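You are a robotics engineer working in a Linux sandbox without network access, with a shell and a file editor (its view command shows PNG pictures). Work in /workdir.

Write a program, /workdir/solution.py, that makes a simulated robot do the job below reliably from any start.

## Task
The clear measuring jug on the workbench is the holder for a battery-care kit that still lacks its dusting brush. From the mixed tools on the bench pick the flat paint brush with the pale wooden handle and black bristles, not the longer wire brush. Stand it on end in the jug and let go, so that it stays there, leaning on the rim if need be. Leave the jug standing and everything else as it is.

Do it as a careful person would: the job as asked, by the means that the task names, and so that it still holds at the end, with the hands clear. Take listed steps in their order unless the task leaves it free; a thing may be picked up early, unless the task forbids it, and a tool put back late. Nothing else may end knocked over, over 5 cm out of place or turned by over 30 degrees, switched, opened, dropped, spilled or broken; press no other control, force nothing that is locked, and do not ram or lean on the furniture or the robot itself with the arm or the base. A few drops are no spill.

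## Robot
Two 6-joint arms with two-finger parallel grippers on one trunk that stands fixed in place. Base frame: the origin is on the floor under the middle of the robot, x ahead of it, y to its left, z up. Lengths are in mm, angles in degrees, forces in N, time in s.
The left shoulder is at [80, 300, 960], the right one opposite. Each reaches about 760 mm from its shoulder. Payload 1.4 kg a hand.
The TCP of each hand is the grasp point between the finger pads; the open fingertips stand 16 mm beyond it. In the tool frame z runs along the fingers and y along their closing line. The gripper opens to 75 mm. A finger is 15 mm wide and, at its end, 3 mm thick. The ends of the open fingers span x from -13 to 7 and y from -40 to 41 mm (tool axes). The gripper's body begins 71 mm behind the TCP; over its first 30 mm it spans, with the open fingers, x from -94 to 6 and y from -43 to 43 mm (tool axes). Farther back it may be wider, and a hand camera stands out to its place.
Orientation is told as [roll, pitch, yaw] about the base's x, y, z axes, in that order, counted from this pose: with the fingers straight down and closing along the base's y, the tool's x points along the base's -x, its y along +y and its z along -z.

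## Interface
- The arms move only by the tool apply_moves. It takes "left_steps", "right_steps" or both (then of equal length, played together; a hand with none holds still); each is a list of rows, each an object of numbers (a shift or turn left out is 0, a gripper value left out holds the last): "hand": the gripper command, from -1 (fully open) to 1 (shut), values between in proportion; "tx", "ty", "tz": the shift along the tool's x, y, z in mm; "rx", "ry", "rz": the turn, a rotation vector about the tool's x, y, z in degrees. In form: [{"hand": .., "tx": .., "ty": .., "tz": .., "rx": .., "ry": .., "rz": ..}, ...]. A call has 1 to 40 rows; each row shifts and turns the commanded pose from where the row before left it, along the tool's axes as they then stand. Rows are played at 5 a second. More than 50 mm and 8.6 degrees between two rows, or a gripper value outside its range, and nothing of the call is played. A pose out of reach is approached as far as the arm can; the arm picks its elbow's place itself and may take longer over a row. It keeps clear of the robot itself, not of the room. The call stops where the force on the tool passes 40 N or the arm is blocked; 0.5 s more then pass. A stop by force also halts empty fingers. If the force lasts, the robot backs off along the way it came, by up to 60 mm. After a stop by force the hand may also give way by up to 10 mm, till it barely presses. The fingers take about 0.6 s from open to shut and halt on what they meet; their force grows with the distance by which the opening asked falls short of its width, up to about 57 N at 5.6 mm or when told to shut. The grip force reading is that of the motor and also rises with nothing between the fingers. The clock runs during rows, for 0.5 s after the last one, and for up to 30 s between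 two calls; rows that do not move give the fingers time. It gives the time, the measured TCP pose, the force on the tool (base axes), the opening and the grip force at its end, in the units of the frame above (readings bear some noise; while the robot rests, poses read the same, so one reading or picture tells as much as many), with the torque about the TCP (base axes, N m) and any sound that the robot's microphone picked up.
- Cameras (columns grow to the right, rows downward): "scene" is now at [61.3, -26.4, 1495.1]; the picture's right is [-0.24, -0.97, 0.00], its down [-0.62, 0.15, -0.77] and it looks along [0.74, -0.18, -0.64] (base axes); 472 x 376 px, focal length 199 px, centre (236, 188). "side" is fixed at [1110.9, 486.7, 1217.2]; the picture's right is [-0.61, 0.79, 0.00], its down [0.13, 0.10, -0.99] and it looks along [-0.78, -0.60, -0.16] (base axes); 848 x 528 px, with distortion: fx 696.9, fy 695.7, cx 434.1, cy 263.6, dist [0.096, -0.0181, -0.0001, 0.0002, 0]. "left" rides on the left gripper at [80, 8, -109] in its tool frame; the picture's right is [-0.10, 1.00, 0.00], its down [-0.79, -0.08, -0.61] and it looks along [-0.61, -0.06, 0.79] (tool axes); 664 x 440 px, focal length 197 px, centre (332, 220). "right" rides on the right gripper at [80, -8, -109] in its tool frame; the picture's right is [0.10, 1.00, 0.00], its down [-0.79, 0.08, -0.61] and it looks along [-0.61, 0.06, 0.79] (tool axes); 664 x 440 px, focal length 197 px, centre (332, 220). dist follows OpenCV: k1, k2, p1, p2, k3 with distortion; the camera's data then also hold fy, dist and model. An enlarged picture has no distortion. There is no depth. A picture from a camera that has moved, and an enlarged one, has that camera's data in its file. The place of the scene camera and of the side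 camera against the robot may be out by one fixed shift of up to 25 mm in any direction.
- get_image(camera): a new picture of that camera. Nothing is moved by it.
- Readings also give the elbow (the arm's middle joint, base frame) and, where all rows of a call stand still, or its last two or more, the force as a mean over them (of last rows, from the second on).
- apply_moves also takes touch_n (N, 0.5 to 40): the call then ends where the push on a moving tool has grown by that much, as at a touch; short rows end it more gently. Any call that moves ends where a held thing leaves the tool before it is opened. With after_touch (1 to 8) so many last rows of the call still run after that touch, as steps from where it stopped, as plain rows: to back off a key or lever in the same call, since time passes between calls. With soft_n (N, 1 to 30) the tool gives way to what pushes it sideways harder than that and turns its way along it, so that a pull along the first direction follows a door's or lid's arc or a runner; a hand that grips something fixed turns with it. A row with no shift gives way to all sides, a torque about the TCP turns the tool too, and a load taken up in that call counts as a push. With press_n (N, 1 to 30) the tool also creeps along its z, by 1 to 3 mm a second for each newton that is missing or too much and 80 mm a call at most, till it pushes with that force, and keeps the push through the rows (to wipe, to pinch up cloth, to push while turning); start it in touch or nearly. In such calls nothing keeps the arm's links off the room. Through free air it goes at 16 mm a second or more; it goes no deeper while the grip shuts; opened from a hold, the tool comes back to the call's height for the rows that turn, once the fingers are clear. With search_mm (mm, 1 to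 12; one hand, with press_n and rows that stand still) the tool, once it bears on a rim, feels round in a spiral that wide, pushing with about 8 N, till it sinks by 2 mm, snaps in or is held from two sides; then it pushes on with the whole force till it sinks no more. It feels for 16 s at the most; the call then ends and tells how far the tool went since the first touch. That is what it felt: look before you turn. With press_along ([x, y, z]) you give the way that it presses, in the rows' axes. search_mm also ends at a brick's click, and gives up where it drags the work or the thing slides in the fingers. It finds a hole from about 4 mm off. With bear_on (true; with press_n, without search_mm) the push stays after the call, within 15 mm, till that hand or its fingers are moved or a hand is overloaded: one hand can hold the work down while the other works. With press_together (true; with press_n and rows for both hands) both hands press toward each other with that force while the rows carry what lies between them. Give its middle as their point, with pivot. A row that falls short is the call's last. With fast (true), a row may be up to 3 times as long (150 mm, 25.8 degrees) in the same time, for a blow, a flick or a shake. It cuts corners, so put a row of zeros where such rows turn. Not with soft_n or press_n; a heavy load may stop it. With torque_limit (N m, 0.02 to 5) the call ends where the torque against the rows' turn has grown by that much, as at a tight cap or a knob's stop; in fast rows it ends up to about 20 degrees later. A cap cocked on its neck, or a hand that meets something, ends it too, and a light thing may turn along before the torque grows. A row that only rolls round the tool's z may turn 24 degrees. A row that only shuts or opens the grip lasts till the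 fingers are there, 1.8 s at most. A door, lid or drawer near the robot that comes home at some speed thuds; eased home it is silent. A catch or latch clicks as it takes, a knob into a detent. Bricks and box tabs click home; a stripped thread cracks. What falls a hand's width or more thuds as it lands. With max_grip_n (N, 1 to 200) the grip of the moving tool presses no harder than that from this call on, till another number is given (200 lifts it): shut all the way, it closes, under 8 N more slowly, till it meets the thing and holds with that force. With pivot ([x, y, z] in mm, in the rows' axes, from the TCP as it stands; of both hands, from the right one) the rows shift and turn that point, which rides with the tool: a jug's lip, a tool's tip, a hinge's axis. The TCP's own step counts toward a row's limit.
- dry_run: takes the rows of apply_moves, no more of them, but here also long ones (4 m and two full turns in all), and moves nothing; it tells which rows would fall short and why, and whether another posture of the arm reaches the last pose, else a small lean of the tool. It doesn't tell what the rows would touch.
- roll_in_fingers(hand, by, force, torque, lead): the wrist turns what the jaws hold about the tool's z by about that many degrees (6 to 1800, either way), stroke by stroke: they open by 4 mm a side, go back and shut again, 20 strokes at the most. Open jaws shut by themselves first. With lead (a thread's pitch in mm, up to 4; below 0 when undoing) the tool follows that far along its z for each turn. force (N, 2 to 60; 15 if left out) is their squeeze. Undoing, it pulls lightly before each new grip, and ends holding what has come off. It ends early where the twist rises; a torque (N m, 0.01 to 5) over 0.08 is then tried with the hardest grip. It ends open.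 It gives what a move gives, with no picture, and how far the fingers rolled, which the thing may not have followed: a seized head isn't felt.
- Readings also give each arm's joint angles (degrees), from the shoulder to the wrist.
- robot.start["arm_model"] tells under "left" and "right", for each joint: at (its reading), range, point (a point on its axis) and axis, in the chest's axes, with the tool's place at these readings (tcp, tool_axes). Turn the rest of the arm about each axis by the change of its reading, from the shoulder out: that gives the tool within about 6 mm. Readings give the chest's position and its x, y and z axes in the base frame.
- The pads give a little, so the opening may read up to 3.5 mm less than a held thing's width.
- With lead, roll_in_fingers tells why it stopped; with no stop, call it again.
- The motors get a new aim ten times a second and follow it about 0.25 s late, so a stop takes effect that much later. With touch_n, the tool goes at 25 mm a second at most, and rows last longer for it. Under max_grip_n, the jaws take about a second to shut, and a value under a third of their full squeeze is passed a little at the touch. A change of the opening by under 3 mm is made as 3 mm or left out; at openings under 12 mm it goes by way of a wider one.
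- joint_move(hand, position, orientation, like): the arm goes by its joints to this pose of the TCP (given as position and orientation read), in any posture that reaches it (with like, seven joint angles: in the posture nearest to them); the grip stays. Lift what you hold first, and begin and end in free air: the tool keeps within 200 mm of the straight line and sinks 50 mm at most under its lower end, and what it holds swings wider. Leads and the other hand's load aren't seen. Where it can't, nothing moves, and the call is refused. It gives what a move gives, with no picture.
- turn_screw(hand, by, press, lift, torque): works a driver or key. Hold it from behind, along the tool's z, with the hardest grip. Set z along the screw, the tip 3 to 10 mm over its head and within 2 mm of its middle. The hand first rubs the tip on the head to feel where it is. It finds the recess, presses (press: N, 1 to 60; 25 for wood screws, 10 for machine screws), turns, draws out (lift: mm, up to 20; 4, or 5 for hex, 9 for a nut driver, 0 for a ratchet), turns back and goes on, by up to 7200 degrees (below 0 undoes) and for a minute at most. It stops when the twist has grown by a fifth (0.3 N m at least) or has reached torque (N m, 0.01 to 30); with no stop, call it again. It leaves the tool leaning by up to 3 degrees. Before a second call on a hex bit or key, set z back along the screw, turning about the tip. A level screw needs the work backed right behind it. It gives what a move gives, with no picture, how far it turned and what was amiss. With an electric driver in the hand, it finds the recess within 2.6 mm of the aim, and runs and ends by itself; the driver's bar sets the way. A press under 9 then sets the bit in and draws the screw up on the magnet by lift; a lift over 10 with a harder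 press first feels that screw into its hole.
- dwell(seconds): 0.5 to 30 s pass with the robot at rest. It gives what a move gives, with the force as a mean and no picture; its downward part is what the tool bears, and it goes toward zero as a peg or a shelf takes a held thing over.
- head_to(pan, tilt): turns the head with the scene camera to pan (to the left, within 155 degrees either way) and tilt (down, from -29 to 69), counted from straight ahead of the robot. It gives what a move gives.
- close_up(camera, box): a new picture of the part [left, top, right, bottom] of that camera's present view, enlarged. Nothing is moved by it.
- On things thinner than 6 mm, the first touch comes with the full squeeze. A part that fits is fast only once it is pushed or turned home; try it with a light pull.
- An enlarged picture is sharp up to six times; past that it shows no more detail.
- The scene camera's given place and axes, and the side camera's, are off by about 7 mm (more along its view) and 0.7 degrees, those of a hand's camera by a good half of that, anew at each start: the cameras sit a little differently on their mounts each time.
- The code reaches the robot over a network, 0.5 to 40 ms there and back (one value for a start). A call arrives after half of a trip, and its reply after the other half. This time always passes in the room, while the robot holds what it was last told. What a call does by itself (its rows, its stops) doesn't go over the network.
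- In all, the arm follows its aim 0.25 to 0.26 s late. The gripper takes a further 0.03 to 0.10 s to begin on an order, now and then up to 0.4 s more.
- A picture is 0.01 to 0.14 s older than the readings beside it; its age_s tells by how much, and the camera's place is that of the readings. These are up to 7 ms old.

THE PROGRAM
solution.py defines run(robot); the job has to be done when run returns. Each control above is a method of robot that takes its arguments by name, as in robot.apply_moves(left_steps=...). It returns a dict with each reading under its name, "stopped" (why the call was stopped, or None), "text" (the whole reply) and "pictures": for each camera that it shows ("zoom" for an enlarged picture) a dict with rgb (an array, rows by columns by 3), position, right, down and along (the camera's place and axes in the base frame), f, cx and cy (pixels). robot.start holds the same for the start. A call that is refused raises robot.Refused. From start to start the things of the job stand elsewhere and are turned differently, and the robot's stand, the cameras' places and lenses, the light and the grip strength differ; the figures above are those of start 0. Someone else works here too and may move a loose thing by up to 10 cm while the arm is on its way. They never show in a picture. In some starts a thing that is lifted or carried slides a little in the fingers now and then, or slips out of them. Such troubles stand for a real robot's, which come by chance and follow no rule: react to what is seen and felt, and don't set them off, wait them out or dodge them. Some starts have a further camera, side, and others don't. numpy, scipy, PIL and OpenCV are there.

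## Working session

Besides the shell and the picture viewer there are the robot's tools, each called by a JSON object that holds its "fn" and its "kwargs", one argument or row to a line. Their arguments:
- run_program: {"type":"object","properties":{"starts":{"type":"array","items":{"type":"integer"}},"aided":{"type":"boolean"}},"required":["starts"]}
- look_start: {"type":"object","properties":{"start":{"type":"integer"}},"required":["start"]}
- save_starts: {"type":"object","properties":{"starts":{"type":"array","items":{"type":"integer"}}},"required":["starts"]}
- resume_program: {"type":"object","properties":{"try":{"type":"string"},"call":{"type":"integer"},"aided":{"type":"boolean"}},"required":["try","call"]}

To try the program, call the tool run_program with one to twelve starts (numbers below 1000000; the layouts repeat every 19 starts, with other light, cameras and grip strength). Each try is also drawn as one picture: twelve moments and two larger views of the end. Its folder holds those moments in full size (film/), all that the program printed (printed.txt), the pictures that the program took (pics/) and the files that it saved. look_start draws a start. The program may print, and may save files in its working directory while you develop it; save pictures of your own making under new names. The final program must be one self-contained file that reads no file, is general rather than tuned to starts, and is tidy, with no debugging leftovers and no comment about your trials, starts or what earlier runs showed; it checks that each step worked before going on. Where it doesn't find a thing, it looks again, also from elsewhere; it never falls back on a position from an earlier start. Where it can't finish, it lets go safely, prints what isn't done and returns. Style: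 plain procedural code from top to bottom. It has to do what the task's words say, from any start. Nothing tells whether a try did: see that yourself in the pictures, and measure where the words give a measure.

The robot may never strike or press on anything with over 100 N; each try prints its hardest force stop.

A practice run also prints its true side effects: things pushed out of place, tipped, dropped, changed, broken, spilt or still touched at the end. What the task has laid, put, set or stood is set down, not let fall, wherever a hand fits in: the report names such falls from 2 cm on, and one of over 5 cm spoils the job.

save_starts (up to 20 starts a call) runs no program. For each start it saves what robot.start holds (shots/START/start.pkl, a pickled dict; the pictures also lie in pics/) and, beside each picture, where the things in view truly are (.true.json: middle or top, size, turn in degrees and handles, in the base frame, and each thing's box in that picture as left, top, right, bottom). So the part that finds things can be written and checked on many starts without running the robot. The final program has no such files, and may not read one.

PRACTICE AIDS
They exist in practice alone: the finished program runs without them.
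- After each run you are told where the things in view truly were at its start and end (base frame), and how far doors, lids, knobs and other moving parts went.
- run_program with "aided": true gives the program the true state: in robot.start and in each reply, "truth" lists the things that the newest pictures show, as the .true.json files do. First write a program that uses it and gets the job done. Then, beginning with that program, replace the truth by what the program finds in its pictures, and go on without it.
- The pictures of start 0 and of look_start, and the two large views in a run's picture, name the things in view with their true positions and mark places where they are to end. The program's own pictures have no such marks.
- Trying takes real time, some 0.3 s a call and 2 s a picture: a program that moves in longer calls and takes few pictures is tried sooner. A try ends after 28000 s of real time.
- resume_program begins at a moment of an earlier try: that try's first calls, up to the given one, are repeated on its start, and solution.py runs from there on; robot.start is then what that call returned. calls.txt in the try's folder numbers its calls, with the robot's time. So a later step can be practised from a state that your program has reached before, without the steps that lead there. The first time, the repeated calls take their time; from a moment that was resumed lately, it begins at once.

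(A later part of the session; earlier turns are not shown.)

```bash
cd /workdir; cat dev/p1_geometry.py dev/p2_motion.py
```

```text
"""Stand the paint brush, bristles down, in the measuring jug.

The right hand does the work; the left hand only lends its camera for a second view of the jug.
Poses are 4x4 matrices in the base frame, lengths are in mm and angles in degrees.
Brush frame: origin at the middle of the bristle tips (the foot), x toward the handle, z through the flat side.
Jug frame: origin under the middle of its floor, z up, x toward its handle.
"""
import itertools

import cv2
import numpy as np
from scipy.spatial.transform import Rotation

X, Y, Z = np.eye(3)
FINGERS_DOWN = np.diag([-1.0, 1.0, -1.0])
SHOULDERS = {"left": np.array([60.0, 300.0, 960.0]), "right": np.array([60.0, -300.0, 960.0])}
UPPER_ARM, FOREARM, WRIST_LINK = 264.0, 252.2, 73.6
WRIST_TO_TCP = np.array([42.3, 0.0, 167.1])
HAND_POINTS = np.array([(0, y, z) for y, z in ((-41, 16), (41, 16), (-57, -25), (57, -25))]
                       + [(x, y, z) for x, z in ((7, -71), (-45, -71), (-94, -71), (-43, -170)) for y in (-65, 0, 65)]
                       + [(x, y, z) for x, z in ((100, -109), (85, -88)) for y in (-28, 12)])

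BENCH, MAP_X, MAP_Y, MAP_STEP = 820.0, (300.0, 900.0), (-690.0, 480.0), 3.0
BRUSH_LENGTH, BRISTLE_END, FERRULE_END, HANGING_HOLE = 220.0, 58.0, 95.0, 208.5
BRUSH_STATIONS = [0, 58, 95, 105, 116, 130, 140, 160, 183, 198, 210, 217]
BRUSH_HALF_WIDTH = [25.5, 24.5, 24, 21.5, 16.5, 11.5, 10.5, 12.2, 15.2, 15, 12, 7]
BRUSH_HALF_DEPTH = [6, 7.5, 8, 7.3, 7, 6.7, 6.7, 6.8, 7, 7, 6.5, 5]
BRUSH_LYING = BENCH + 8.5
FERRULE_GRIP, NECK_GRIP, HANDLE_GRIP = 78.0, 140.0, 176.0
JUG_HEIGHT, JUG_BASE_RADIUS, JUG_RIM_RADIUS = 145.0, 49.0, 59.5
JUG_HANDLE = np.linspace([96, 0, 118], [94, 0, 42], 14)
TAPE_TOP = 23.0

LEAN, FOOT_OFFSET = 15.0, -8.0
JUG_MATCH, BRUSH_MATCH, HAND_MATCH = 0.45, 0.6, 0.55

now = {}
aim = {}
seen = {"jug": None, "free": None, "scene": np.eye(4), "left": np.eye(4), "right": np.eye(4)}


# ---------------------------------------------------------------- geometry

def turn(axis, degrees):
    return Rotation.from_rotvec(np.radians(degrees) * np.asarray(axis)).as_matrix()


def pose(axes, origin):
    matrix = np.eye(4)
    matrix[:3, :3], matrix[:3, 3] = axes, origin
    return matrix


def shifted(matrix, shift):
    return pose(matrix[:3, :3], matrix[:3, 3] + shift)


def placed(matrix, points):
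    """Points given in the frame of one pose, or of each in a stack of poses, in the base frame."""
    return np.asarray(points) @ np.swapaxes(matrix[..., :3, :3], -1, -2) + matrix[..., None, :3, 3]


def distance(first, second):
    return np.linalg.norm(first[:3, 3] - second[:3, 3])


def angle(first, second):
    return np.degrees(Rotation.from_matrix(first[:3, :3].T @ second[:3, :3]).magnitude())


def between(first, second, share):
    swivel = Rotation.from_matrix(first[:3, :3].T @ second[:3, :3]).as_rotvec()
    return pose(first[:3, :3] @ Rotation.from_rotvec(swivel * share).as_matrix(),
                first[:3, 3] + (second[:3, 3] - first[:3, 3]) * share)


def bearing(vector):
    return np.degrees(np.arctan2(vector[1], vector[0]))


def joints_for(tool, hand):
    """Base yaw, upper arm pitch, elbow bend, wrist pitch, yaw and roll. Out of reach the elbow is straight."""
    wrist = tool[:3, 3] - tool[:3, :3] @ WRIST_TO_TCP - SHOULDERS[hand]
    yaw = np.arctan2(wrist[1], wrist[0])
    x, _, z = tool[:3, :3].T @ turn(Z, np.degrees(yaw))
    slope = np.arctan2(z[2], z[0])
    out = np.hypot(wrist[0], wrist[1]) - 20 - WRIST_LINK * np.cos(slope)
    up = wrist[2] - WRIST_LINK * np.sin(slope)
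    cosine = np.clip((out ** 2 + up ** 2 - UPPER_ARM ** 2 - FOREARM ** 2) / (2 * UPPER_ARM * FOREARM), -1, 1)
    bend = np.arccos(cosine)
    pitch = np.arctan2(up, out) + np.arctan2(FOREARM * np.sin(bend), UPPER_ARM + FOREARM * cosine)
    unrolled = np.array([np.sin(slope), 0, -np.cos(slope)])
    roll = np.arctan2(x @ np.cross(z, unrolled), x @ unrolled)
    return np.degrees([yaw, pitch, bend, pitch - bend - slope, np.arcsin(np.clip(z[1], -1, 1)), roll])


def tool_for(joints, hand):
    _, pitch, bend, wrist_pitch, wrist_yaw, roll = np.radians(joints)
    slopes = np.array([pitch, pitch - bend, pitch - bend - wrist_pitch])
    links = np.array([UPPER_ARM, FOREARM, WRIST_LINK])
    wrist = np.array([20 + links @ np.cos(slopes), 0, links @ np.sin(slopes)])
    z = np.array([np.cos(slopes[2]) * np.cos(wrist_yaw), np.sin(wrist_yaw), np.sin(slopes[2]) * np.cos(wrist_yaw)])
    unrolled = np.array([np.sin(slopes[2]), 0, -np.cos(slopes[2])])
    x = unrolled * np.cos(roll) + np.cross(z, unrolled) * np.sin(roll)
    axes, base = np.column_stack([x, np.cross(z, x), z]), turn(Z, joints[0])
    return pose(base @ axes, base @ (wrist + axes @ WRIST_TO_TCP) + SHOULDERS[hand])


def joint_slack(joints):
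    """How many degrees the tightest joint has to spare; below zero the pose can't be reached."""
    return min(joints[2] - 12, 150 - joints[2], joints[3] + 74, 102 - joints[3], 88 - abs(joints[4]), 118 - abs(joints[5]))


def slack(tool, hand="right"):
    return joint_slack(joints_for(tool, hand))


def room(points):
    """The least distance of the points from the jug with its spout and handle."""
    x, y, z = placed(np.linalg.inv(seen["jug"]), points).T
    beside = np.minimum(np.hypot(x, y) - 70, np.hypot(x - 85, y) - 18)
    return np.maximum(beside, z - JUG_HEIGHT).min()


def hand_room(tool):
    return room(placed(tool, HAND_POINTS))


def brush_points(brush, border=0.0):
    """A grid of points over the brush's outline, widened by a border."""
    along = np.linspace(-border, BRUSH_LENGTH + border, 16)
    half = np.interp(along, BRUSH_STATIONS, BRUSH_HALF_WIDTH) + border
    return placed(brush, [(x, share * y, 0) for x, y in zip(along, half) for share in (-1, -0.5, 0, 0.5, 1)])


# ---------------------------------------------------------------- moving

def tool_now(hand="right"):
    axes = Rotation.from_euler("xyz", now[hand + "_orientation"], degrees=True).as_matrix()
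    return pose(axes @ FINGERS_DOWN, now[hand + "_position"])


def play(robot, path, hand="right"):
    """Lead the commanded pose through the poses of the path. False if the robot stopped on the way."""
    rows = []
    for before, after in zip([aim[hand]] + path, path):
        step = np.linalg.inv(before) @ after
        numbers = [*step[:3, 3], *Rotation.from_matrix(step[:3, :3]).as_rotvec(degrees=True)]
        rows.append(dict(zip(("tx", "ty", "tz", "rx", "ry", "rz"), map(float, numbers))))
    for first in range(0, len(rows), 40):
        now.update(robot.apply_moves(**{hand + "_steps": rows[first:first + 40]}))
        aim[hand] = path[first:first + 40][-1]
        if now["stopped"] or "out of reach" in now["text"] or distance(aim[hand], tool_now(hand)) > 50:
            print(f"The {hand} hand stopped short:", now["stopped"] or "it can't get there")
            aim[hand] = tool_now(hand)
            return False
    return True


def eased(pose_at, stride, start):
    """Poses along a curve from its share 0 to 1, starting and ending gently, at most a stride apart."""
    for count in itertools.count(1):
        path = [pose_at(share) for share in (1 - np.cos(np.linspace(0, np.pi, count + 1)[1:])) / 2]
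        if all(distance(a, b) <= stride and angle(a, b) <= stride / 5 for a, b in zip([start] + path, path)):
            return path


def go_straight(robot, goal, hand="right", stride=25):
    start = aim[hand]
    return play(robot, eased(lambda share: between(start, goal, share), stride, start), hand)


def swing(robot, goal, hand="right", held=None):
    """Go to the goal with all joints turning smoothly, on a curve that keeps hand and brush off the bench and the jug."""
    first, last = joints_for(aim[hand], hand), joints_for(goal, hand)
    load = HAND_POINTS if held is None else np.vstack([HAND_POINTS, brush_points(held)])

    def joints_at(share, bow):
        return first + (last - first) * share + bow * np.sin(np.pi * share)

    def clearance(joints):
        points = placed(tool_for(joints, hand), load)
        return min(points[:, 2].min() - BENCH, np.inf if seen["jug"] is None else room(points))

    def shortfall(bow):
        joints = [joints_at(share, bow) for share in shares]
        return max(0, *(wanted - [clearance(row) for row in joints]), *(2 * (spare - joint_slack(row)) for row in joints))

    shares = np.linspace(0, 1, 16)[1:-1]
    wanted = np.minimum(65, np.minimum(clearance(first) + 100 * shares, clearance(last) + 100 * (1 - shares)))
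    spare = min(joint_slack(first), joint_slack(last), 5)
    random, bow = np.random.default_rng(0), np.zeros(6)
    least = shortfall(bow)
    for _ in range(400 if least > 0 else 0):
        other = bow + random.normal(0, 5, 6)
        cost = shortfall(other) + 0.1 * np.linalg.norm(other)
        if cost < least:
            bow, least = other, cost
    start = tool_for(first, hand)
    if distance(aim[hand], start) > 1 and not go_straight(robot, start, hand):
        return False
    return play(robot, eased(lambda share: tool_for(joints_at(share, bow), hand), 35 if held is None else 25, start), hand)


def settle(robot, goal, tolerance=2.5):
    """Go to the goal, then take out what the soft joints leave undone."""
    if not go_straight(robot, goal, stride=18):
        return False
    for _ in range(4):
        miss = goal[:3, 3] - tool_now()[:3, 3]
        if np.linalg.norm(miss) < tolerance:
            break
        further = shifted(aim["right"], 0.8 * miss)
        if slack(further) < 0:
            break
        if not go_straight(robot, further):
            return False
    return True


def lower(robot, goal):
    """Sink in short steps to the goal's height, steering toward it. True if the hand came to bear on something."""
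    heights, pushes = [tool_now()[2, 3]], []
    while heights[-1] > goal[2, 3] + 1.5:
        step = np.clip(0.4 * (goal[:3, 3] - tool_now()[:3, 3]), -2, 2)
        step[2] = -4
        if not play(robot, [shifted(aim["right"], step)]):
            return True
        heights.append(tool_now()[2, 3])
        pushes.append(now["right_force"][2])
        under_way = len(heights) > 3 and heights[0] - heights[-3] > 4
        stalled = len(heights) > 3 and heights[-3] - heights[-1] < 2.5
        if stalled and (under_way and pushes[-1] > np.median(pushes[:-2]) + 1.2 or len(heights) > 8 and heights[-6] - heights[-1] < 4):
            return True
    return False


def set_fingers(robot, opening):
    """Open the right hand to this width; 0 shuts it firmly. Returns the width reached."""
    now.update(robot.apply_moves(right_steps=[{"hand": 1 - opening / 37.5}]))
    return now["right_opening"]


def park(robot, hand):
    """Raise the hand and take it aside, out of the head camera's view of the bench."""
    side = np.sign(SHOULDERS[hand][1])
    parked = pose(turn(Z, 25 * side) @ turn(Y, -25) @ FINGERS_DOWN, [390, 455 * side, 1020])
    if distance(aim[hand], parked) < 5:
        return
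    raised = [shifted(aim[hand], Z * rise) for rise in (90, 60, 30) if aim[hand][2, 3] + rise < 1010]
    raised = [goal for goal in raised if slack(goal, hand) > 0]
    if raised:
        go_straight(robot, raised[0], hand)
    swing(robot, parked, hand)
```

```bash
cd /workdir; cat dev/p3_vision.py
```

```text
# ---------------------------------------------------------------- seeing

def project(picture, points):
    """Column, row and distance of base frame points in a picture."""
    local = (points - picture["position"]) @ np.array([picture["right"], picture["down"], picture["along"]]).T
    depth = np.maximum(local[..., 2], 1)
    return (local[..., 0] / depth * picture["f"] + picture["cx"],
            local[..., 1] / depth * picture["f"] + picture["cy"], depth)


def with_tones(picture, hand=None):
    """Add brightness, warmth and greenness, each counted from the bench's wood, and where the view is open."""
    red, green, blue = cv2.split(np.log(cv2.GaussianBlur(np.float32(picture["rgb"]), (0, 0), 0.8) + 10))
    tones = cv2.merge([(red + green + blue) / 3, red - blue, 2 * green - red - blue])
    wood = (red - blue > 0.3) & (abs(tones[..., 2]) < 0.3) & (tones[..., 0] > 3.8)
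    tones -= np.median(tones[wood] if wood.any() else tones.reshape(-1, 3), axis=0)
    in_view = np.ones(red.shape, np.float32)
    if hand:
        gap = now[hand + "_opening"] / 2
        finger = np.array([(x, gap + y, z) for x, y, z in ((7, -1, 19), (7, 5, 19), (10, -1, -71), (10, 38, -62))])
        body = np.array([(x, y, z) for x in (10, -94) for y in (-68, 68) for z in (-62, -105)])
        for part in (finger, finger * [1, -1, 1], body):
            corners = np.int32(np.column_stack(project(picture, placed(tool_now(hand), part))[:2]))
            cv2.fillConvexPoly(in_view, cv2.convexHull(corners), 0)
    return dict(picture, tones=np.dstack([tones, in_view]))


def corrected(picture, correction):
    """The same picture, with its camera moved by the correction."""
    axes = {name: correction[:3, :3] @ picture[name] for name in ("right", "down", "along")}
    return dict(picture, position=placed(correction, [picture["position"]])[0], **axes)


def look(robot, camera, centre=None, half_width=None):
    """A new picture; with a centre, enlarged to show so many mm to either side of that point."""
    picture = corrected(robot.get_image(camera=camera)["pictures"][camera], seen[camera])
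    if centre is not None:
        column, row, depth = project(picture, centre)
        size = np.array(picture["rgb"].shape[1::-1])
        half = size * np.clip(half_width * picture["f"] / depth / size[0], 0.05, 0.5)
        middle = np.clip([column, row], half, size - half)
        box = [int(side) for side in (*(middle - half), *(middle + half))]
        picture = corrected(robot.close_up(camera=camera, box=box)["pictures"]["zoom"], seen[camera])
    return with_tones(picture, None if camera == "scene" else camera)


def sample(picture, points):
    """Brightness, warmth, greenness and openness at rows of base frame points."""
    columns, rows, _ = project(picture, points)
    return np.moveaxis(cv2.remap(picture["tones"], np.float32(columns), np.float32(rows), cv2.INTER_LINEAR), -1, 0)


def blackness(tones):
    return np.clip((-tones[0] - 0.45) / 0.55, 0, 1)


def woodiness(tones):
    return np.clip((tones[1] + 0.4) / 0.2, 0, 1) * np.clip((0.4 - abs(tones[2])) / 0.2, 0, 1) * (1 - blackness(tones))


def plasticness(tones):
    return np.clip((-tones[1] - 0.25) / 0.15, 0, 1) * np.clip((tones[0] + 0.6) / 0.3, 0, 1)


def contrast(first, second):
    return np.tanh(np.sqrt(((first[:3] - second[:3]) ** 2).sum(0)) / 0.3)


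def brush_probes():
    """Pairs of spots to either side of the brush's edges, as station, share of the half width and mm beyond it."""
    gaps = itertools.cycle((1.0, 2.5, 5.0))
    stations = np.r_[np.linspace(6, 55, 18), np.linspace(61, 92, 9), np.linspace(98, 214, 36)]
    pairs = [((s, side, -side * gap), (s, side, side * gap)) for s, gap in zip(stations, gaps) for side in (-1, 1)]
    for s, inward, count in ((1, 1, 15), (BRISTLE_END, -1, 15), (FERRULE_END, 1, 15), (BRUSH_LENGTH, -0.7, 6)):
        pairs += [((s + inward * gap, share, 0), (s - inward * gap, share, 0))
                  for share, gap in zip(np.linspace(-0.8, 0.8, count), gaps)]
    return np.array(pairs).transpose(2, 1, 0)


BRUSH_PROBES, LIP_PROBES = brush_probes(), 40
ROUND_HOLE = np.array([turn(Z, way) @ X for way in range(0, 360, 45)])
PROBE_STATIONS = np.r_[BRUSH_PROBES[0, 0], [HANGING_HOLE] * len(ROUND_HOLE)]


def brush_spots(picture, brushes):
    """Where the inner and the outer probes lie on the side of each brush that faces the camera."""
    eye = placed(np.linalg.inv(brushes), [picture["position"]])
    middle = BRUSH_PROBES[0].mean(0)
    averted = (middle < 2) & (eye[..., 0] < 0) | (middle >= BRUSH_LENGTH) & (eye[..., 0] > BRUSH_LENGTH)
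    width, depth = (np.interp(middle, BRUSH_STATIONS, half) for half in (BRUSH_HALF_WIDTH, BRUSH_HALF_DEPTH))
    share, rounding = BRUSH_PROBES[1, 0], 0.7 * depth
    toward = np.arctan2(eye[..., 2], eye[..., 1] - share * width * np.sin(np.arctan2(eye[..., 2], eye[..., 1])))
    cos, sin = np.cos(toward), np.sin(toward)
    across = share * ((width - rounding) * abs(sin) + (depth - rounding) * abs(cos) + rounding)
    nearer = np.minimum((width - across * sin * np.sign(cos)) / (abs(cos) + 1e-6),
                        (depth + across * cos * np.sign(sin)) / (abs(sin) + 1e-6))
    spots = []
    for station, beyond, radius in zip(BRUSH_PROBES[0], BRUSH_PROBES[2], (6.5, 1.5)):
        y, z = (across + beyond) * sin + nearer * cos, nearer * sin - (across + beyond) * cos
        edges = np.stack([station + 0 * y, np.where(averted, -y, y), np.where(averted, -z, z)], axis=-1)
        hole = HANGING_HOLE * X + radius * ROUND_HOLE + 6.5 * np.sign(eye) * Z
        spots.append(placed(brushes, np.concatenate([edges, hole], axis=1)))
    return spots


def brush_evidence(picture, brushes):
    """For each pose and pair of probes: how well the picture shows that edge (0 to 1), and whether it is in view."""
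    inner, outer = (sample(picture, spots) for spots in brush_spots(picture, brushes))
    bristles = blackness(inner) * (0.25 + 0.75 * np.tanh(np.maximum(outer[0] - inner[0], 0) / 0.5))
    ferrule = contrast(inner, outer) * (1 - 0.7 * blackness(inner))
    handle = woodiness(inner) * (0.15 + 0.85 * contrast(inner, outer))
    evidence = np.where(PROBE_STATIONS < BRISTLE_END, bristles, np.where(PROBE_STATIONS < FERRULE_END, ferrule, handle))
    return evidence, inner[3] * outer[3]


def brush_match(pictures, brushes, stations=(0, BRUSH_LENGTH)):
    """How well the pictures show the given stretch of the brush in each of the poses."""
    counted = (PROBE_STATIONS >= stations[0]) & (PROBE_STATIONS <= stations[1])
    scores = []
    for picture in pictures:
        evidence, in_view = brush_evidence(picture, brushes)
        weights = in_view * counted
        scores.append((evidence * weights).sum(-1) / (0.9 * weights.sum(-1) + 0.1 * counted.sum()))
    return np.mean(scores, axis=0)


def jug_spots(picture, jugs):
    """Pairs of spots on and beside the jug's outline, its handle and the lip of its rim."""
    eye = placed(np.linalg.inv(jugs), [picture["position"]])
    slope = (JUG_RIM_RADIUS - JUG_BASE_RADIUS) / JUG_HEIGHT
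    facing = np.arctan2(eye[..., 1], eye[..., 0])
    grazing = np.arccos(np.clip((JUG_BASE_RADIUS + slope * eye[..., 2]) / np.hypot(eye[..., 0], eye[..., 1]), -1, 1))
    heights, arc = np.linspace(5, 120, 15), np.linspace(-1, 1, 24)
    ways = facing + np.hstack([grazing + 0 * heights, -grazing + 0 * heights, grazing * arc, np.pi + (np.pi - grazing) * arc])
    z = np.r_[heights, heights, 0 * arc, JUG_HEIGHT + 0 * arc]
    ways = np.hstack([ways, np.linspace(0, 2 * np.pi, LIP_PROBES, endpoint=False) + 0 * facing])
    z = np.r_[z, [JUG_HEIGHT] * LIP_PROBES]
    spout = 11.5 * np.maximum(1 - np.arccos(-np.cos(ways)) / 0.75, 0) ** 1.7 * (z == JUG_HEIGHT)
    aside = np.cross(eye - JUG_HANDLE, Z)
    aside *= np.resize([1, -1], len(JUG_HANDLE))[:, None] / np.linalg.norm(aside, axis=-1, keepdims=True)
    spots = []
    for side, off_handle, off_lip in ((-1, 2, -1), (1, 9, -5)):
        gaps = np.r_[side * np.resize([1.0, 2.5, 6.0], len(z) - LIP_PROBES), [off_lip] * LIP_PROBES]
        radius = JUG_BASE_RADIUS + slope * z + spout + gaps
        wall = np.stack([radius * np.cos(ways), radius * np.sin(ways), z + 0 * ways], axis=-1)
        spots.append(placed(jugs, np.concatenate([JUG_HANDLE + off_handle * aside, wall], axis=1)))
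    return spots


def jug_match(picture, jugs):
    """How well the picture shows the jug in each of the poses: cool plastic inside its outline, and a bright lip."""
    inner, outer = (sample(picture, spots) for spots in jug_spots(picture, jugs))
    step = np.tanh(np.maximum(outer[1] - inner[1], 0) / 0.3)
    both_sides = step[:, :len(JUG_HANDLE)]
    both_sides[:] = np.minimum(both_sides, np.roll(both_sides, 1, axis=1))
    step[:, -LIP_PROBES:] = np.tanh(np.maximum(inner[0] - outer[0], 0) / 0.1)[:, -LIP_PROBES:]
    return (plasticness(inner) * (0.15 + 0.85 * step) * inner[3] * outer[3]).mean(-1)


def best_pose(match, guess, spread, pivot=(0, 0, 0)):
    """Search round the guess for the pose that matches best. Returns it with its score.

    The spread tells how far off the guess may be: three shifts and three turns about the pivot, in its own axes.
    """
    random = np.random.default_rng(0)
    mean, scatter = np.zeros(6), np.eye(6)
    for count in [2000, 1000] + [300] * 20:
        draws = random.multivariate_normal(mean, scatter, count)
        changes = np.tile(np.eye(4), (count, 1, 1))
        changes[:, :3, :3] = Rotation.from_rotvec((draws * spread)[:, 3:], degrees=True).as_matrix()
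        changes[:, :3, 3] = (draws * spread)[:, :3] + pivot - changes[:, :3, :3] @ pivot
        scores = match(guess @ changes)
        best = np.argsort(0.003 * (draws ** 2).sum(1) - scores)[:30]
        scatter = 0.3 * scatter + 0.7 * (draws[best] - mean).T @ (draws[best] - mean) / len(best)
        mean = draws[best].mean(0)
    return guess @ changes[best[0]], scores[best[0]]


def level_poses(spots, headings):
    """Level poses for every pair of a spot and a heading."""
    return np.array([pose(axes, spot) for axes in (turn(Z, heading) for heading in headings) for spot in spots])


def bench_grid(step, height=BENCH):
    x, y = np.meshgrid(np.arange(*MAP_X, step), np.arange(*MAP_Y, step), indexing="ij")
    return np.dstack([x, y, height + 0 * x])


def spot_jug(picture):
    """The best place for the jug anywhere on the bench, with its score."""
    jugs = level_poses(bench_grid(10).reshape(-1, 3), [0])
    for spread in (8, 3):
        guess = jugs[np.argmax(jug_match(picture, jugs))]
        jug, score = best_pose(lambda poses: jug_match(picture, poses), guess, [spread, spread, 10, 0, 0, 4])
        jugs = level_poses([jug[:3, 3]], range(0, 360, 2))
    return jug, score


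def spot_brush(picture):
    """The best place for a brush that lies on the bench, with its score. Black patches may be its bristles."""
    grid = bench_grid(3, BRUSH_LYING + 5)
    black = np.float32(blackness(sample(picture, grid)))
    patches = cv2.blur(black, (13, 13)) - 0.7 * cv2.blur(black, (35, 35))
    found = []
    for _ in range(20):
        column, row = cv2.minMaxLoc(patches)[3]
        cv2.circle(patches, (column, row), 12, -1, -1)
        spots = [grid[row, column] + (x, y, -5) for x in (-7, 0, 7) for y in (-7, 0, 7)]
        brushes = level_poses(spots, range(0, 360, 8)) @ pose(np.eye(3), -BRISTLE_END / 2 * X)
        scores = brush_match([picture], brushes)
        found.append((brushes[np.argmax(scores)], scores.max()))
    fits = [best_pose(lambda poses: brush_match([picture], poses), guess, [8, 6, 0, 0, 0, 5], 60 * X)
            for guess, _ in sorted(found, key=lambda fit: -fit[1])[:3]]
    return max(fits, key=lambda fit: fit[1])


def free_bench(picture, brush):
    """A map of how far each spot of the bench top is from its edge and from every thing but the brush."""
    tones = sample(picture, bench_grid(MAP_STEP))
    bare = np.uint8(woodiness(tones) * tones[3] > 0.5)
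    under_brush = map_cells(brush_points(brush, 10))
    cv2.fillConvexPoly(bare, cv2.convexHull(under_brush[:, ::-1].copy()), 1)
    patches = cv2.connectedComponents(cv2.morphologyEx(bare, cv2.MORPH_CLOSE, np.ones((4, 4), np.uint8)))[1]
    top = patches == patches[tuple(np.int32(under_brush.mean(0)))]
    return MAP_STEP * cv2.distanceTransform(np.uint8(np.pad(top[1:-1, 1:-1], 1)), cv2.DIST_L2, 5)


def map_cells(points):
    low, high = np.transpose([MAP_X, MAP_Y])
    return np.int32((np.clip(points[..., :2], low, high - 1) - low) / MAP_STEP)


def survey(robot):
    """Look over the bench with the head camera. Notes the jug and the free bench; returns the brush, if it lies there."""
    for centre in ((570, -100), (600, -380), (600, 220), (730, -100)):
        centre = np.array([*centre, BENCH])
        now.update(robot.head_to(pan=bearing(centre) / 2, tilt=50))
        wide = look(robot, "scene", centre, 430)
        jug, score = spot_jug(look(robot, "scene", placed(spot_jug(wide)[0], [[10, 0, 70]])[0], 170))
        if score > JUG_MATCH:
            level = pose(np.eye(3), (BENCH - jug[2, 3]) * Z)
            seen["scene"], seen["jug"], wide = level @ seen["scene"], level @ jug, corrected(wide, level)
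        brush, score = spot_brush(look(robot, "scene", placed(spot_brush(wide)[0], [110 * X])[0], 170))
        if score > BRUSH_MATCH and seen["jug"] is not None:
            seen["free"] = free_bench(wide, brush)
            return brush
    return None


def brush_from_hand(robot, guess, station):
    """Where the right hand's camera sees the lying brush, or None if it isn't near the guess."""
    picture = look(robot, "right")
    brush, score = best_pose(lambda poses: brush_match([picture], poses), guess, [16, 16, 10, 3, 3, 4], station * X)
    level = turn(Z, bearing(brush[:3, 0]))
    return pose(level, placed(brush, [station * X])[0] - level @ X * station) if score > HAND_MATCH else None


def brush_in_hand(robot, held):
    """The brush's pose in the tool frame, as the right hand's camera sees it, or None."""
    picture = look(robot, "right")
    brush, score = best_pose(lambda poses: brush_match([picture], poses), tool_now() @ held,
                             [8, 2, 2, 3, 8, 2], placed(np.linalg.inv(held), [7 * Z])[0])
    return np.linalg.inv(tool_now()) @ brush if score > HAND_MATCH else None


def look_at_jug(robot):
    """Pictures of the jug from the head and the left hand, made to agree on its place. None if it isn't seen."""
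    for _ in range(2):
        head = look(robot, "scene", seen["jug"][:3, 3] + 125 * Z, 175)
        jug, score = best_pose(lambda poses: jug_match(head, poses), seen["jug"], [5, 5, 0, 0, 0, 3])
        if score < JUG_MATCH:
            jug, score = spot_jug(head)
        moved, seen["jug"] = distance(jug, seen["jug"]), jug if score > JUG_MATCH else seen["jug"]
        if score > JUG_MATCH and moved < 20:
            break
    else:
        return None
    side = look(robot, "left", jug[:3, 3] + 150 * Z, 260)
    from_side, score = best_pose(lambda poses: jug_match(side, poses), jug, [16, 16, 16, 3, 3, 3], 100 * Z)
    if score < JUG_MATCH:
        return [head]
    seen["left"] = jug @ np.linalg.inv(from_side) @ seen["left"]
    return [head, corrected(side, jug @ np.linalg.inv(from_side))]
```

```bash
cd /workdir; cat dev/p4_job.py; cat dev/p9_log.py
```

```text
# ---------------------------------------------------------------- planning

def grip_pose(station, facing, tilt, roll):
    """The tool in the brush frame, closing across the brush. Facing 1 has the hand's camera toward the bristles."""
    axes = turn(X, roll) @ np.diag([-facing, facing, -1.0]) @ turn(Y, tilt)
    return pose(axes, station * X - 7 * axes[:, 2])


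def station_of(grip):
    return placed(grip, [7 * Z])[0, 0]


def ease(tool):
    """How comfortably the right hand can come down to this pose and lift from it; below zero it can't."""
    return min(slack(tool) - 8, slack(shifted(tool, 45 * Z)) - 2, (hand_room(tool) - 12) / 2)


def standing_grip(brush):
    """The best grip on the handle for standing the brush up, with its ease."""
    grips = [(grip_pose(HANDLE_GRIP, 1, tilt, roll), abs(tilt - 20) / 4 + abs(roll) / 2)
             for tilt in (20, 12) for roll in (0, -6, 6)]
    return max(((grip, min(ease(brush @ grip), 20) - cost) for grip, cost in grips), key=lambda choice: choice[1])


def skewed(brush, grip, skew):
    """The brush turned on the bench about the place of the grip, as closing fingers turn it when they come askew."""
    pivot = station_of(grip) * X
    return brush @ pose(turn(Z, skew), pivot - turn(Z, skew) @ pivot)


def margin(points):
    return seen["free"][tuple(map_cells(points).T)].min(0)


def shifting_grip(brush):
    """The best grip and skew for merely moving the brush over the bench. A skew lets the hand lean farther out."""
    def merit(choice):
        station, facing, tilt, roll, skew = choice
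        grip = grip_pose(station, facing, tilt, roll)
        turned = skewed(brush, grip, skew)
        worth = min(ease(turned @ grip), 22) - abs(tilt) / 10 - abs(roll) / 2 - abs(skew) / 6 - 5 * (station != FERRULE_GRIP)
        worth += min(margin(placed(turned @ grip, HAND_POINTS[:2])) - 9, 0) / 3
        if skew:
            worth += min(room(brush_points(turned)) - 10, 0) + min(margin(placed(turned, [20 * X, 90 * X])) - 20, 0) / 3
        return worth

    places = [(FERRULE_GRIP, 0), (HANDLE_GRIP, 0)] + [(NECK_GRIP, skew) for skew in (0, -20, 20, -30, 30, -40, 40)]
    *choice, skew = max(((station, facing, tilt, roll, skew) for station, skew in places for facing in (1, -1)
                         for tilt in range(-35, 21, 5) for roll in (0, -5, 5, -10, 10)), key=merit)
    return grip_pose(*choice), skew


def resting_place(grip):
    """A free place on the bench where the brush can be laid from this grip and then be taken by its handle."""
    spots = [(x, y, BRUSH_LYING) for x in range(380, 640, 12) for y in range(-390, -100, 40)]
    places = level_poses(spots, range(0, 360, 15)) @ pose(np.eye(3), -110 * X)
    margins = margin(brush_points(places))
    handle = grip_pose(HANDLE_GRIP, 1, 20, 0)

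    def merit(index):
        tool = places[index] @ grip
        worth = min(ease(tool) + 5, ease(places[index] @ handle), 0.7 * (margins[index] - 15), 25)
        return worth + 3 * min(ease(tool), 0) - angle(tool, aim["right"]) / 60

    return places[max(np.flatnonzero(margins >= min(15, margins.max())), key=merit)]


def standing(height, lean):
    """The brush with its foot at this height in the jug, its flat side leaning toward the right shoulder."""
    outward = turn(Z, bearing(seen["jug"][:3, 3] - SHOULDERS["right"]))
    offset = max(FOOT_OFFSET, (JUG_HEIGHT - height) * np.tan(np.radians(lean)) - 42)
    return pose(outward @ turn(Y, -90 - lean), seen["jug"][:3, 3] + outward @ [offset, 0, height])


def holding_pose(height, held):
    """The tool's pose for the brush at this height in the jug, leaning no more than the arm's reach asks for."""
    tools = [standing(height, lean) @ np.linalg.inv(held) for lean in np.arange(LEAN, 36, 2)]
    return max(tools, key=lambda tool: min(slack(tool), 18))


# ---------------------------------------------------------------- the job

def holding():
    return now["right_opening"] > 12


def pick_up(robot, brush, grip, skew=0):
    """Take the brush with this grip and lift it a little. False if that didn't work."""
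    station, grip = station_of(grip), skewed(np.eye(4), grip, skew) @ grip
    tool = brush @ grip
    away = (tool[:3, 3] - seen["jug"][:3, 3]) * [1, 1, 0]
    lookouts = [shifted(tool, rise * Z + back * away / np.linalg.norm(away)) for back in (0, 25, 50) for rise in (100, 80, 60, 45)]
    if not swing(robot, max(lookouts, key=lambda lookout: min(slack(lookout) - 5, hand_room(lookout) - 45, 0))):
        return False
    from_hand = brush_from_hand(robot, brush, station)
    if from_hand is None:
        print("The brush is no longer where it was seen.")
        return False
    offset = pose(np.eye(3), (placed(from_hand, [station * X]) - placed(brush, [station * X]))[0] * [1, 1, 0])
    seen["scene"], seen["jug"] = offset @ seen["scene"], offset @ seen["jug"]
    seen["free"] = np.roll(seen["free"], np.int32(offset[:2, 3] / MAP_STEP), (0, 1))
    for _ in range(3):
        brush = from_hand
        if ease(brush @ grip) < -4 or not settle(robot, shifted(brush @ grip, 28 * Z)):
            return False
        from_hand = brush_from_hand(robot, brush, station)
        if from_hand is None:
            print("The brush is no longer where it was seen.")
            return False
        if np.linalg.norm((from_hand @ grip - tool_now())[:2, 3]) < 7 and angle(brush, from_hand) < 5:
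            break
    lower(robot, shifted(from_hand @ grip, -20 * Z))
    width = 2 * np.interp(station, BRUSH_STATIONS, BRUSH_HALF_WIDTH)
    if not -6 < set_fingers(robot, 0) - width < 6 + abs(skew) / 4:
        print(f"The fingers shut to {now['right_opening']:.0f} mm, not on the brush.")
        set_fingers(robot, 75)
        return False
    return go_straight(robot, shifted(tool_now(), 48 * Z), stride=12) and holding()


def lay_down(robot, grip):
    """Lay the held brush flat on a free place and open the hand."""
    tool = resting_place(grip) @ grip
    if swing(robot, shifted(tool, 45 * Z), held=np.linalg.inv(grip)) and holding():
        settle(robot, shifted(tool, 25 * Z))
    if holding():
        lower(robot, shifted(tool, -25 * Z))
    set_fingers(robot, 75)


def watch_jug(robot):
    """Put the left hand where its camera sees the jug from the side."""
    axes = turn(Z, -34) @ turn(Y, -78) @ FINGERS_DOWN @ turn(Z, 75)
    return swing(robot, pose(axes, seen["jug"][:3, 3] + [-147, 103, 320]), "left")


def brush_over_jug(robot, held, pivoting):
    """Measure the held brush against the jug. Returns its pose in the tool frame, or None."""
    pictures = look_at_jug(robot)
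    if pictures is None:
        return None
    guess = tool_now() @ held
    stations = (max(0, JUG_HEIGHT - (guess[2, 3] - BENCH) - 35), station_of(np.linalg.inv(held)) - 25)
    spread = [pivoting * 2.5] * 3 + [2, pivoting, 2]
    brush, score = best_pose(lambda poses: brush_match(pictures, poses, stations), guess, spread, 120 * X)
    return np.linalg.inv(tool_now()) @ brush if score > 0.45 else None


def stand_in_jug(robot, grip):
    """Bring the held brush over the jug, line it up and set it down inside. False if it is not standing there."""
    held = brush_in_hand(robot, np.linalg.inv(grip))
    held = np.linalg.inv(grip) if held is None else held
    if not swing(robot, holding_pose(JUG_HEIGHT + 50, held), held=held):
        return False
    for pivoting in (5, 2.5, 2.5, 2.5, 2.5):
        held = brush_over_jug(robot, held, pivoting) if holding() else None
        if held is None:
            return False
        goal = holding_pose(JUG_HEIGHT + 20, held)
        if slack(goal) < 0 or hand_room(holding_pose(TAPE_TOP, held)) < 5:
            return False
        if distance(tool_now() @ held, goal @ held) < 8 and angle(tool_now(), goal) < 6:
            break
        settle(robot, goal)
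    else:
        return False
    settle(robot, holding_pose(110, held))
    inside = brush_over_jug(robot, held, 2)
    held = held if inside is None else inside
    settle(robot, holding_pose(50, held))
    lower(robot, holding_pose(TAPE_TOP, held))
    return holding()


def let_go(robot):
    """Open the fingers in two steps and draw them back from the standing brush."""
    set_fingers(robot, 45)
    set_fingers(robot, 75)
    go_straight(robot, shifted(aim["right"], 25 * Z - 100 * aim["right"][:3, 2]), stride=12)


def brush_stands(robot):
    """Whether the jug is upright with the brush's handle standing out of it."""
    pictures = look_at_jug(robot)
    if pictures is None:
        return False
    score = best_pose(lambda poses: brush_match(pictures, poses, (140, BRUSH_LENGTH)), standing(TAPE_TOP - 6, 21),
                      [10, 12, 6, 12, 5, 7], 135 * X)[1]
    return score > 0.45


def work(robot):
    """Try until the brush stands in the jug. Returns what kept it from that, or None."""
    for _ in range(6):
        park(robot, "right")
        park(robot, "left")
        brush = survey(robot)
        if brush is None:
            return "the jug wasn't found" if seen["jug"] is None else "the paint brush wasn't found on the bench"
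        grip, merit = standing_grip(brush)
        if merit < 2:
            grip, skew = shifting_grip(brush)
            if ease(skewed(brush, grip, skew) @ grip) < -4:
                return "the paint brush is out of reach"
            if pick_up(robot, brush, grip, skew):
                lay_down(robot, grip)
        elif watch_jug(robot) and pick_up(robot, brush, grip):
            if stand_in_jug(robot, grip):
                let_go(robot)
                park(robot, "right")
                if brush_stands(robot):
                    return None
            elif holding():
                lay_down(robot, grip)
        set_fingers(robot, 75)
    return "every attempt failed"


def run(robot):
    now.update(robot.start)
    aim.update({hand: tool_now(hand) for hand in SHOULDERS})
    trouble = work(robot)
    park(robot, "right")
    park(robot, "left")
    print(f"Not done: {trouble}." if trouble else "The brush stands in the jug.")


# ---- development logging
import pickle, inspect
np.set_printoptions(precision=1, suppress=True, linewidth=200)
LOG = []; TRUTH = [None]
def true_brush(truth):
    b = next((t for t in truth or [] if t['name'] == 'paint brush'), None)
    if b is None: return None
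    c = np.array(b['centre']); x = np.array(b['handles'][0]) - c; x /= np.linalg.norm(x)
    return c - 110 * x, x
class Spy:
    def __init__(self, robot): self.r = robot; self.start = robot.start; self.Refused = robot.Refused
    def __getattr__(self, name):
        def call(**kw):
            r = getattr(self.r, name)(**kw)
            if name in ('get_image', 'close_up'): TRUTH[0] = r.get('truth')
            return r
        return call
_look, _best, _run, _lower, _let_go = look, best_pose, run, lower, let_go
def look(robot, camera, *a):
    p = _look(robot, camera, *a)
    LOG.append(dict(tag=inspect.stack()[1].function, cam=camera, pic={k: v for k, v in p.items() if k != 'tones'}, truth=TRUTH[0], tool=tool_now(), left=tool_now('left'),
                    opening=now['right_opening'], seen={k: v for k, v in seen.items() if k != 'free'}, fits=[], time=now['time']))
    return p
def best_pose(match, guess, spread, pivot=(0, 0, 0)):
    P, s = _best(match, guess, spread, pivot); who = inspect.stack()[1].function
    LOG[-1]['fits'].append(dict(who=who, guess=guess, spread=spread, pivot=pivot, pose=P, score=s))
    if who in ('brush_from_hand', 'brush_in_hand', 'brush_over_jug', 'brush_stands'):
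        line = '%3.0f %s %.2f' % (now['time'], who[6:], s); D = np.linalg.inv(guess) @ P
        line += ' d%s' % np.r_[placed(D, [pivot])[0] - pivot, Rotation.from_matrix(D[:3, :3]).as_rotvec(degrees=True)].round().astype(int)
        if who in ('brush_over_jug', 'brush_stands'):
            R = turn(Z, bearing(seen['jug'][:3, 3] - SHOULDERS['right']))
            line += ' foot%s ax%s' % (((P[:3, 3] - seen['jug'][:3, 3]) @ R).round(), (P[:3, 0] @ R * 57.3)[:2].round()) + ' jug %s' % ['%.2f' % f['score'] for e in LOG[-2:] for f in e['fits'] if f['who'] == 'look_at_jug'] + true_state()
        print(line)
    return P, s
def true_state():
    t = true_brush(TRUTH[0]); j = next((t for t in TRUTH[0] or [] if 'jug' in t['name']), None)
    if t is None or j is None: return ''
    J = np.array(j['centre']) - turn(Z, j['yaw']) @ [15, 0, 72]; R = turn(Z, bearing(J - SHOULDERS['right']))
    return ' TRUE foot%s ax%s' % (((t[0] - J) @ R).round(), (t[1] @ R * 57.3)[:2].round())
def lower(robot, goal):
    r = _lower(robot, goal); print('%3.0f lower' % now['time'], r, (tool_now()[:3, 3] - goal[:3, 3]).round()); return r
def let_go(robot):
    look(robot, 'left', seen['jug'][:3, 3] + 150 * Z, 260); print('release', true_state()); _let_go(robot)
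_pick_up = pick_up
def pick_up(robot, brush, grip, skew=0):
    print('%3.0f pick' % now['time'], placed(brush, [110 * X])[0, :2].round(), round(bearing(brush[:3, 0])), 's', round(station_of(grip)), 'z', (grip[:3, 2] * 57.3)[:2].round(), 'skew', skew, 'ease %.0f' % ease(skewed(brush, grip, skew) @ grip), 'fits', ['%.2f' % max(f['score'] for f in e['fits']) for e in LOG[-3:] if e['fits']])
    r = _pick_up(robot, brush, grip, skew); print('   picked', r, now['right_opening']); return r
def run(robot):
    try: _run(Spy(robot))
    finally: pickle.dump(LOG, open('log.pkl', 'wb'))
```

View /workdir/start0/pics/000_side.png

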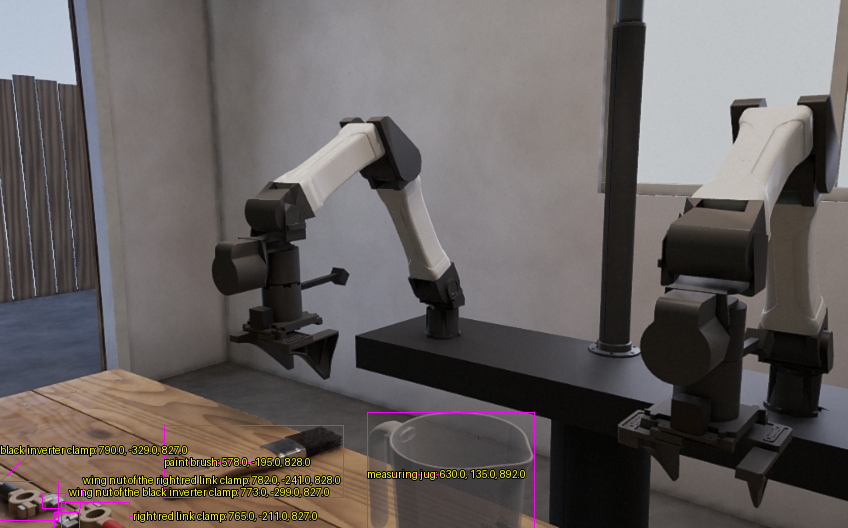

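```bash
cd /workdir; ls runs/012_start11 runs/012_start11/film; cat runs/012_start11/printed.txt; tail -45 runs/012_start11/calls.txt | cut -c1-220; cat dev/t9.py; cat dev/show.py
```

```text
runs/012_start11:
calls.txt
film
film.png
log.pkl
pics
printed.txt
solution.py

runs/012_start11/film:
00_0s.png
01_11s.png
02_31s.png
03_46s.png
04_69s.png
05_78s.png
06_104s.png
07_122s.png
08_148s.png
09_153s.png
10_159s.png
11_163s.png
  9 pick [ 561. -103.] 90 s 78 z [29. -4.] skew 0 ease 22 fits ['0.66', '0.82', '0.76']
 18 from_hand 0.74 d[-4  3 -3  0  1  2]
 22 from_hand 0.47 d[-75   5 -17  -1  -2   1]
The brush is no longer where it was seen.
   picked False 75.0
 31 pick [474. -57.] 90 s 78 z [15.  0.] skew 0 ease 23 fits ['0.67', '0.82', '0.76']
 40 from_hand 0.69 d[ 0  1 -3  0  1  2]
 43 from_hand 0.70 d[ 2 -2 -2  2  1  0]
 49 lower True [ 1.  0. 26.]
   picked True 50.5
 65 lower True [ 2.  2. 26.]
 86 pick [ 476. -311.] 87 s 176 z [-20.  -6.] skew 0 ease 21 fits ['0.67', '0.82', '0.75']
 92 from_hand 0.78 d[-1  3  3  1  2  2]
 94 from_hand 0.72 d[ 2 -4 -1  0  2  0]
101 lower True [ 0. -0. 26.]
   picked True 29.4
104 in_hand 0.64 d[ 0  0 -1  0  1  2]
115 over_jug 0.68 d[ 9  6  5  1 -2 -3] foot[-16.   8. 204.] ax[-16.  -3.] jug ['0.75', '0.69'] TRUE foot[-15.   9. 205.] ax[-16.  -2.]
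119 over_jug 0.65 d[ 0  2  1 -1 -1  1] foot[ -9.   2. 164.] ax[-14.   0.] jug ['0.69', '0.66'] TRUE foot[-11.   2. 164.] ax[-13.  -0.]
The right hand stopped short: stopped in row 6 (right hand): the held thing left the tool; the commanded pose is now the measured one
122 over_jug 0.17 d[-3  0  5  1  2 -2] foot[-15.   6. 107.] ax[-13.  -2.] jug ['0.61', '0.68'] TRUE foot[ 17. -15.  26.] ax[-28.   2.]
132 lower True [ 1.  1. 27.]
Not done: the paint brush wasn't found on the bench.
97 122.1 s close_up
98 122.3 s get_image
99 122.3 s close_up
100 124.8 s apply_moves
101 125.6 s apply_moves
102 126.3 s apply_moves
103 127.0 s apply_moves
104 127.7 s apply_moves
105 128.4 s apply_moves
106 129.2 s apply_moves
107 129.9 s apply_moves
108 130.6 s apply_moves
109 131.3 s apply_moves
110 132.0 s apply_moves
111 133.2 s apply_moves
112 140.3 s apply_moves
113 146.9 s apply_moves
114 147.9 s head_to
115 147.9 s get_image
116 147.9 s close_up
117 148.5 s get_image
118 148.5 s close_up
119 150.1 s get_image
120 150.1 s close_up
121 152.2 s head_to
122 152.2 s get_image
123 152.3 s close_up
124 152.8 s get_image
125 152.8 s close_up
126 154.3 s get_image
127 154.3 s close_up
128 156.7 s head_to
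129 156.7 s get_image
130 156.7 s close_up
131 157.3 s get_image
132 157.3 s close_up
133 158.9 s get_image
134 158.9 s close_up
135 161.1 s head_to
136 161.1 s get_image
137 161.1 s close_up
138 161.6 s get_image
139 161.6 s close_up
140 163.2 s get_image
141 163.2 s close_up
import pickle,sys,time,glob
sys.path.insert(0,'dev'); from util import *
for f in('p1_geometry','p2_motion','p3_vision'): exec(open(f'dev/{f}.py').read())
np.set_printoptions(precision=1,suppress=True,linewidth=200)
def prep(e):
    global tool_now
    hand=e['cam'] if e['cam']!='scene' else None
    now['right_opening']=e['opening']; now['left_opening']=75
    tool_now=lambda h='right': e['tool'] if h=='right' else e['left']
    return with_tones(e['pic'],hand)
def true_jug(truth):
    t=[t for t in truth if 'jug' in t['name']]
    if not t: return None
    R=turn(Z,t[0]['yaw']); return pose(R,np.array(t[0]['centre'])-R@[15,0,72])
def draw(p,B,k=1,jug=False,im=None):
    if im is None: im=cv2.resize(np.ascontiguousarray(p['rgb']),None,fx=k,fy=k,interpolation=cv2.INTER_CUBIC)
    a,b=(jug_spots if jug else brush_spots)(p,B[None]); u,v,_=project(p,(a+b)[0]/2); ev,w=(np.ones((1,999)),np.ones((1,999))) if jug else brush_evidence(p,B[None])
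    for a,b,c,d in zip(u,v,ev[0],w[0]):
        if d>.5: cv2.circle(im,(int((a+.5)*k),int((b+.5)*k)),1,(int(255*(1-c)),int(255*c),255 if c<.3 else 0),-1)
    return im
if __name__=='__main__':
  ims=[]
  for s in (1,5,13):
    for e in pickle.load(open(f'runs/009_start{s}/log.pkl','rb')):
        if e['brush'] is None or e['tag'] not in('brush','hoverF','lowF','hoverH','lowH','liftH','upright'): continue
        p=prep(e); t=time.time()
        B,sc=best_pose(lambda b:brush_match([p],b),e['brush'],[15,15,12,4,4,5],110*X)
        D=np.linalg.inv(e['brush'])@B
        print(s,e['tag'],'%.2f'%sc,placed(D,[110*X])[0]-110*X,Rotation.from_matrix(D[:3,:3]).as_rotvec(degrees=True),'%.1fs'%(time.time()-t))
        if s!=13: ims.append(draw(p,B))
  montage(ims,3,scale=0.9)
# show logged fits: cols scale regex(tag:cam) runs...
import sys,re; args=sys.argv[1:]; __name__='lib'
exec(open('dev/t9.py').read())
ims=[]
for pat in args[3:]:
  pat,_,rng=pat.partition('@'); lo,hi=map(float,rng.split('-')) if rng else (0,1e9)
  for d in sorted(glob.glob(pat)):
    L=pickle.load(open(d+'/log.pkl','rb'))
    for i,e in enumerate(L):
        if re.fullmatch(args[2],e['tag']+':'+e['cam']) and lo<=e['time']<=hi:
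            p=prep(e); im=np.ascontiguousarray(p['rgb']).copy(); fits=list(e['fits']); txt=''
            if e['tag']=='look_at_jug' and e['cam']=='scene' and i+1<len(L): fits+=[f for f in L[i+1]['fits'] if f['who'].startswith('brush')]
            if e['tag']=='survey': fits=[max(fits,key=lambda f:f['score'])] if fits else []
            for f in fits:
                j=f['who'] in('look_at_jug','spot_jug'); q=p
                if not j and e['cam']=='left': q=corrected(p,L[i-1]['fits'][0]['pose']@np.linalg.inv(e['fits'][0]['pose']))
                draw(q,f['pose'],1,j,im); txt+=' %.2f'%f['score']
            cv2.putText(im,'%s %.0f%s'%(d.split('_')[-1][5:],e['time'],txt),(5,22),0,.7,(255,255,0),2); ims.append(im)
print(len(ims)); montage(ims,int(args[0]),scale=float(args[1]))
```

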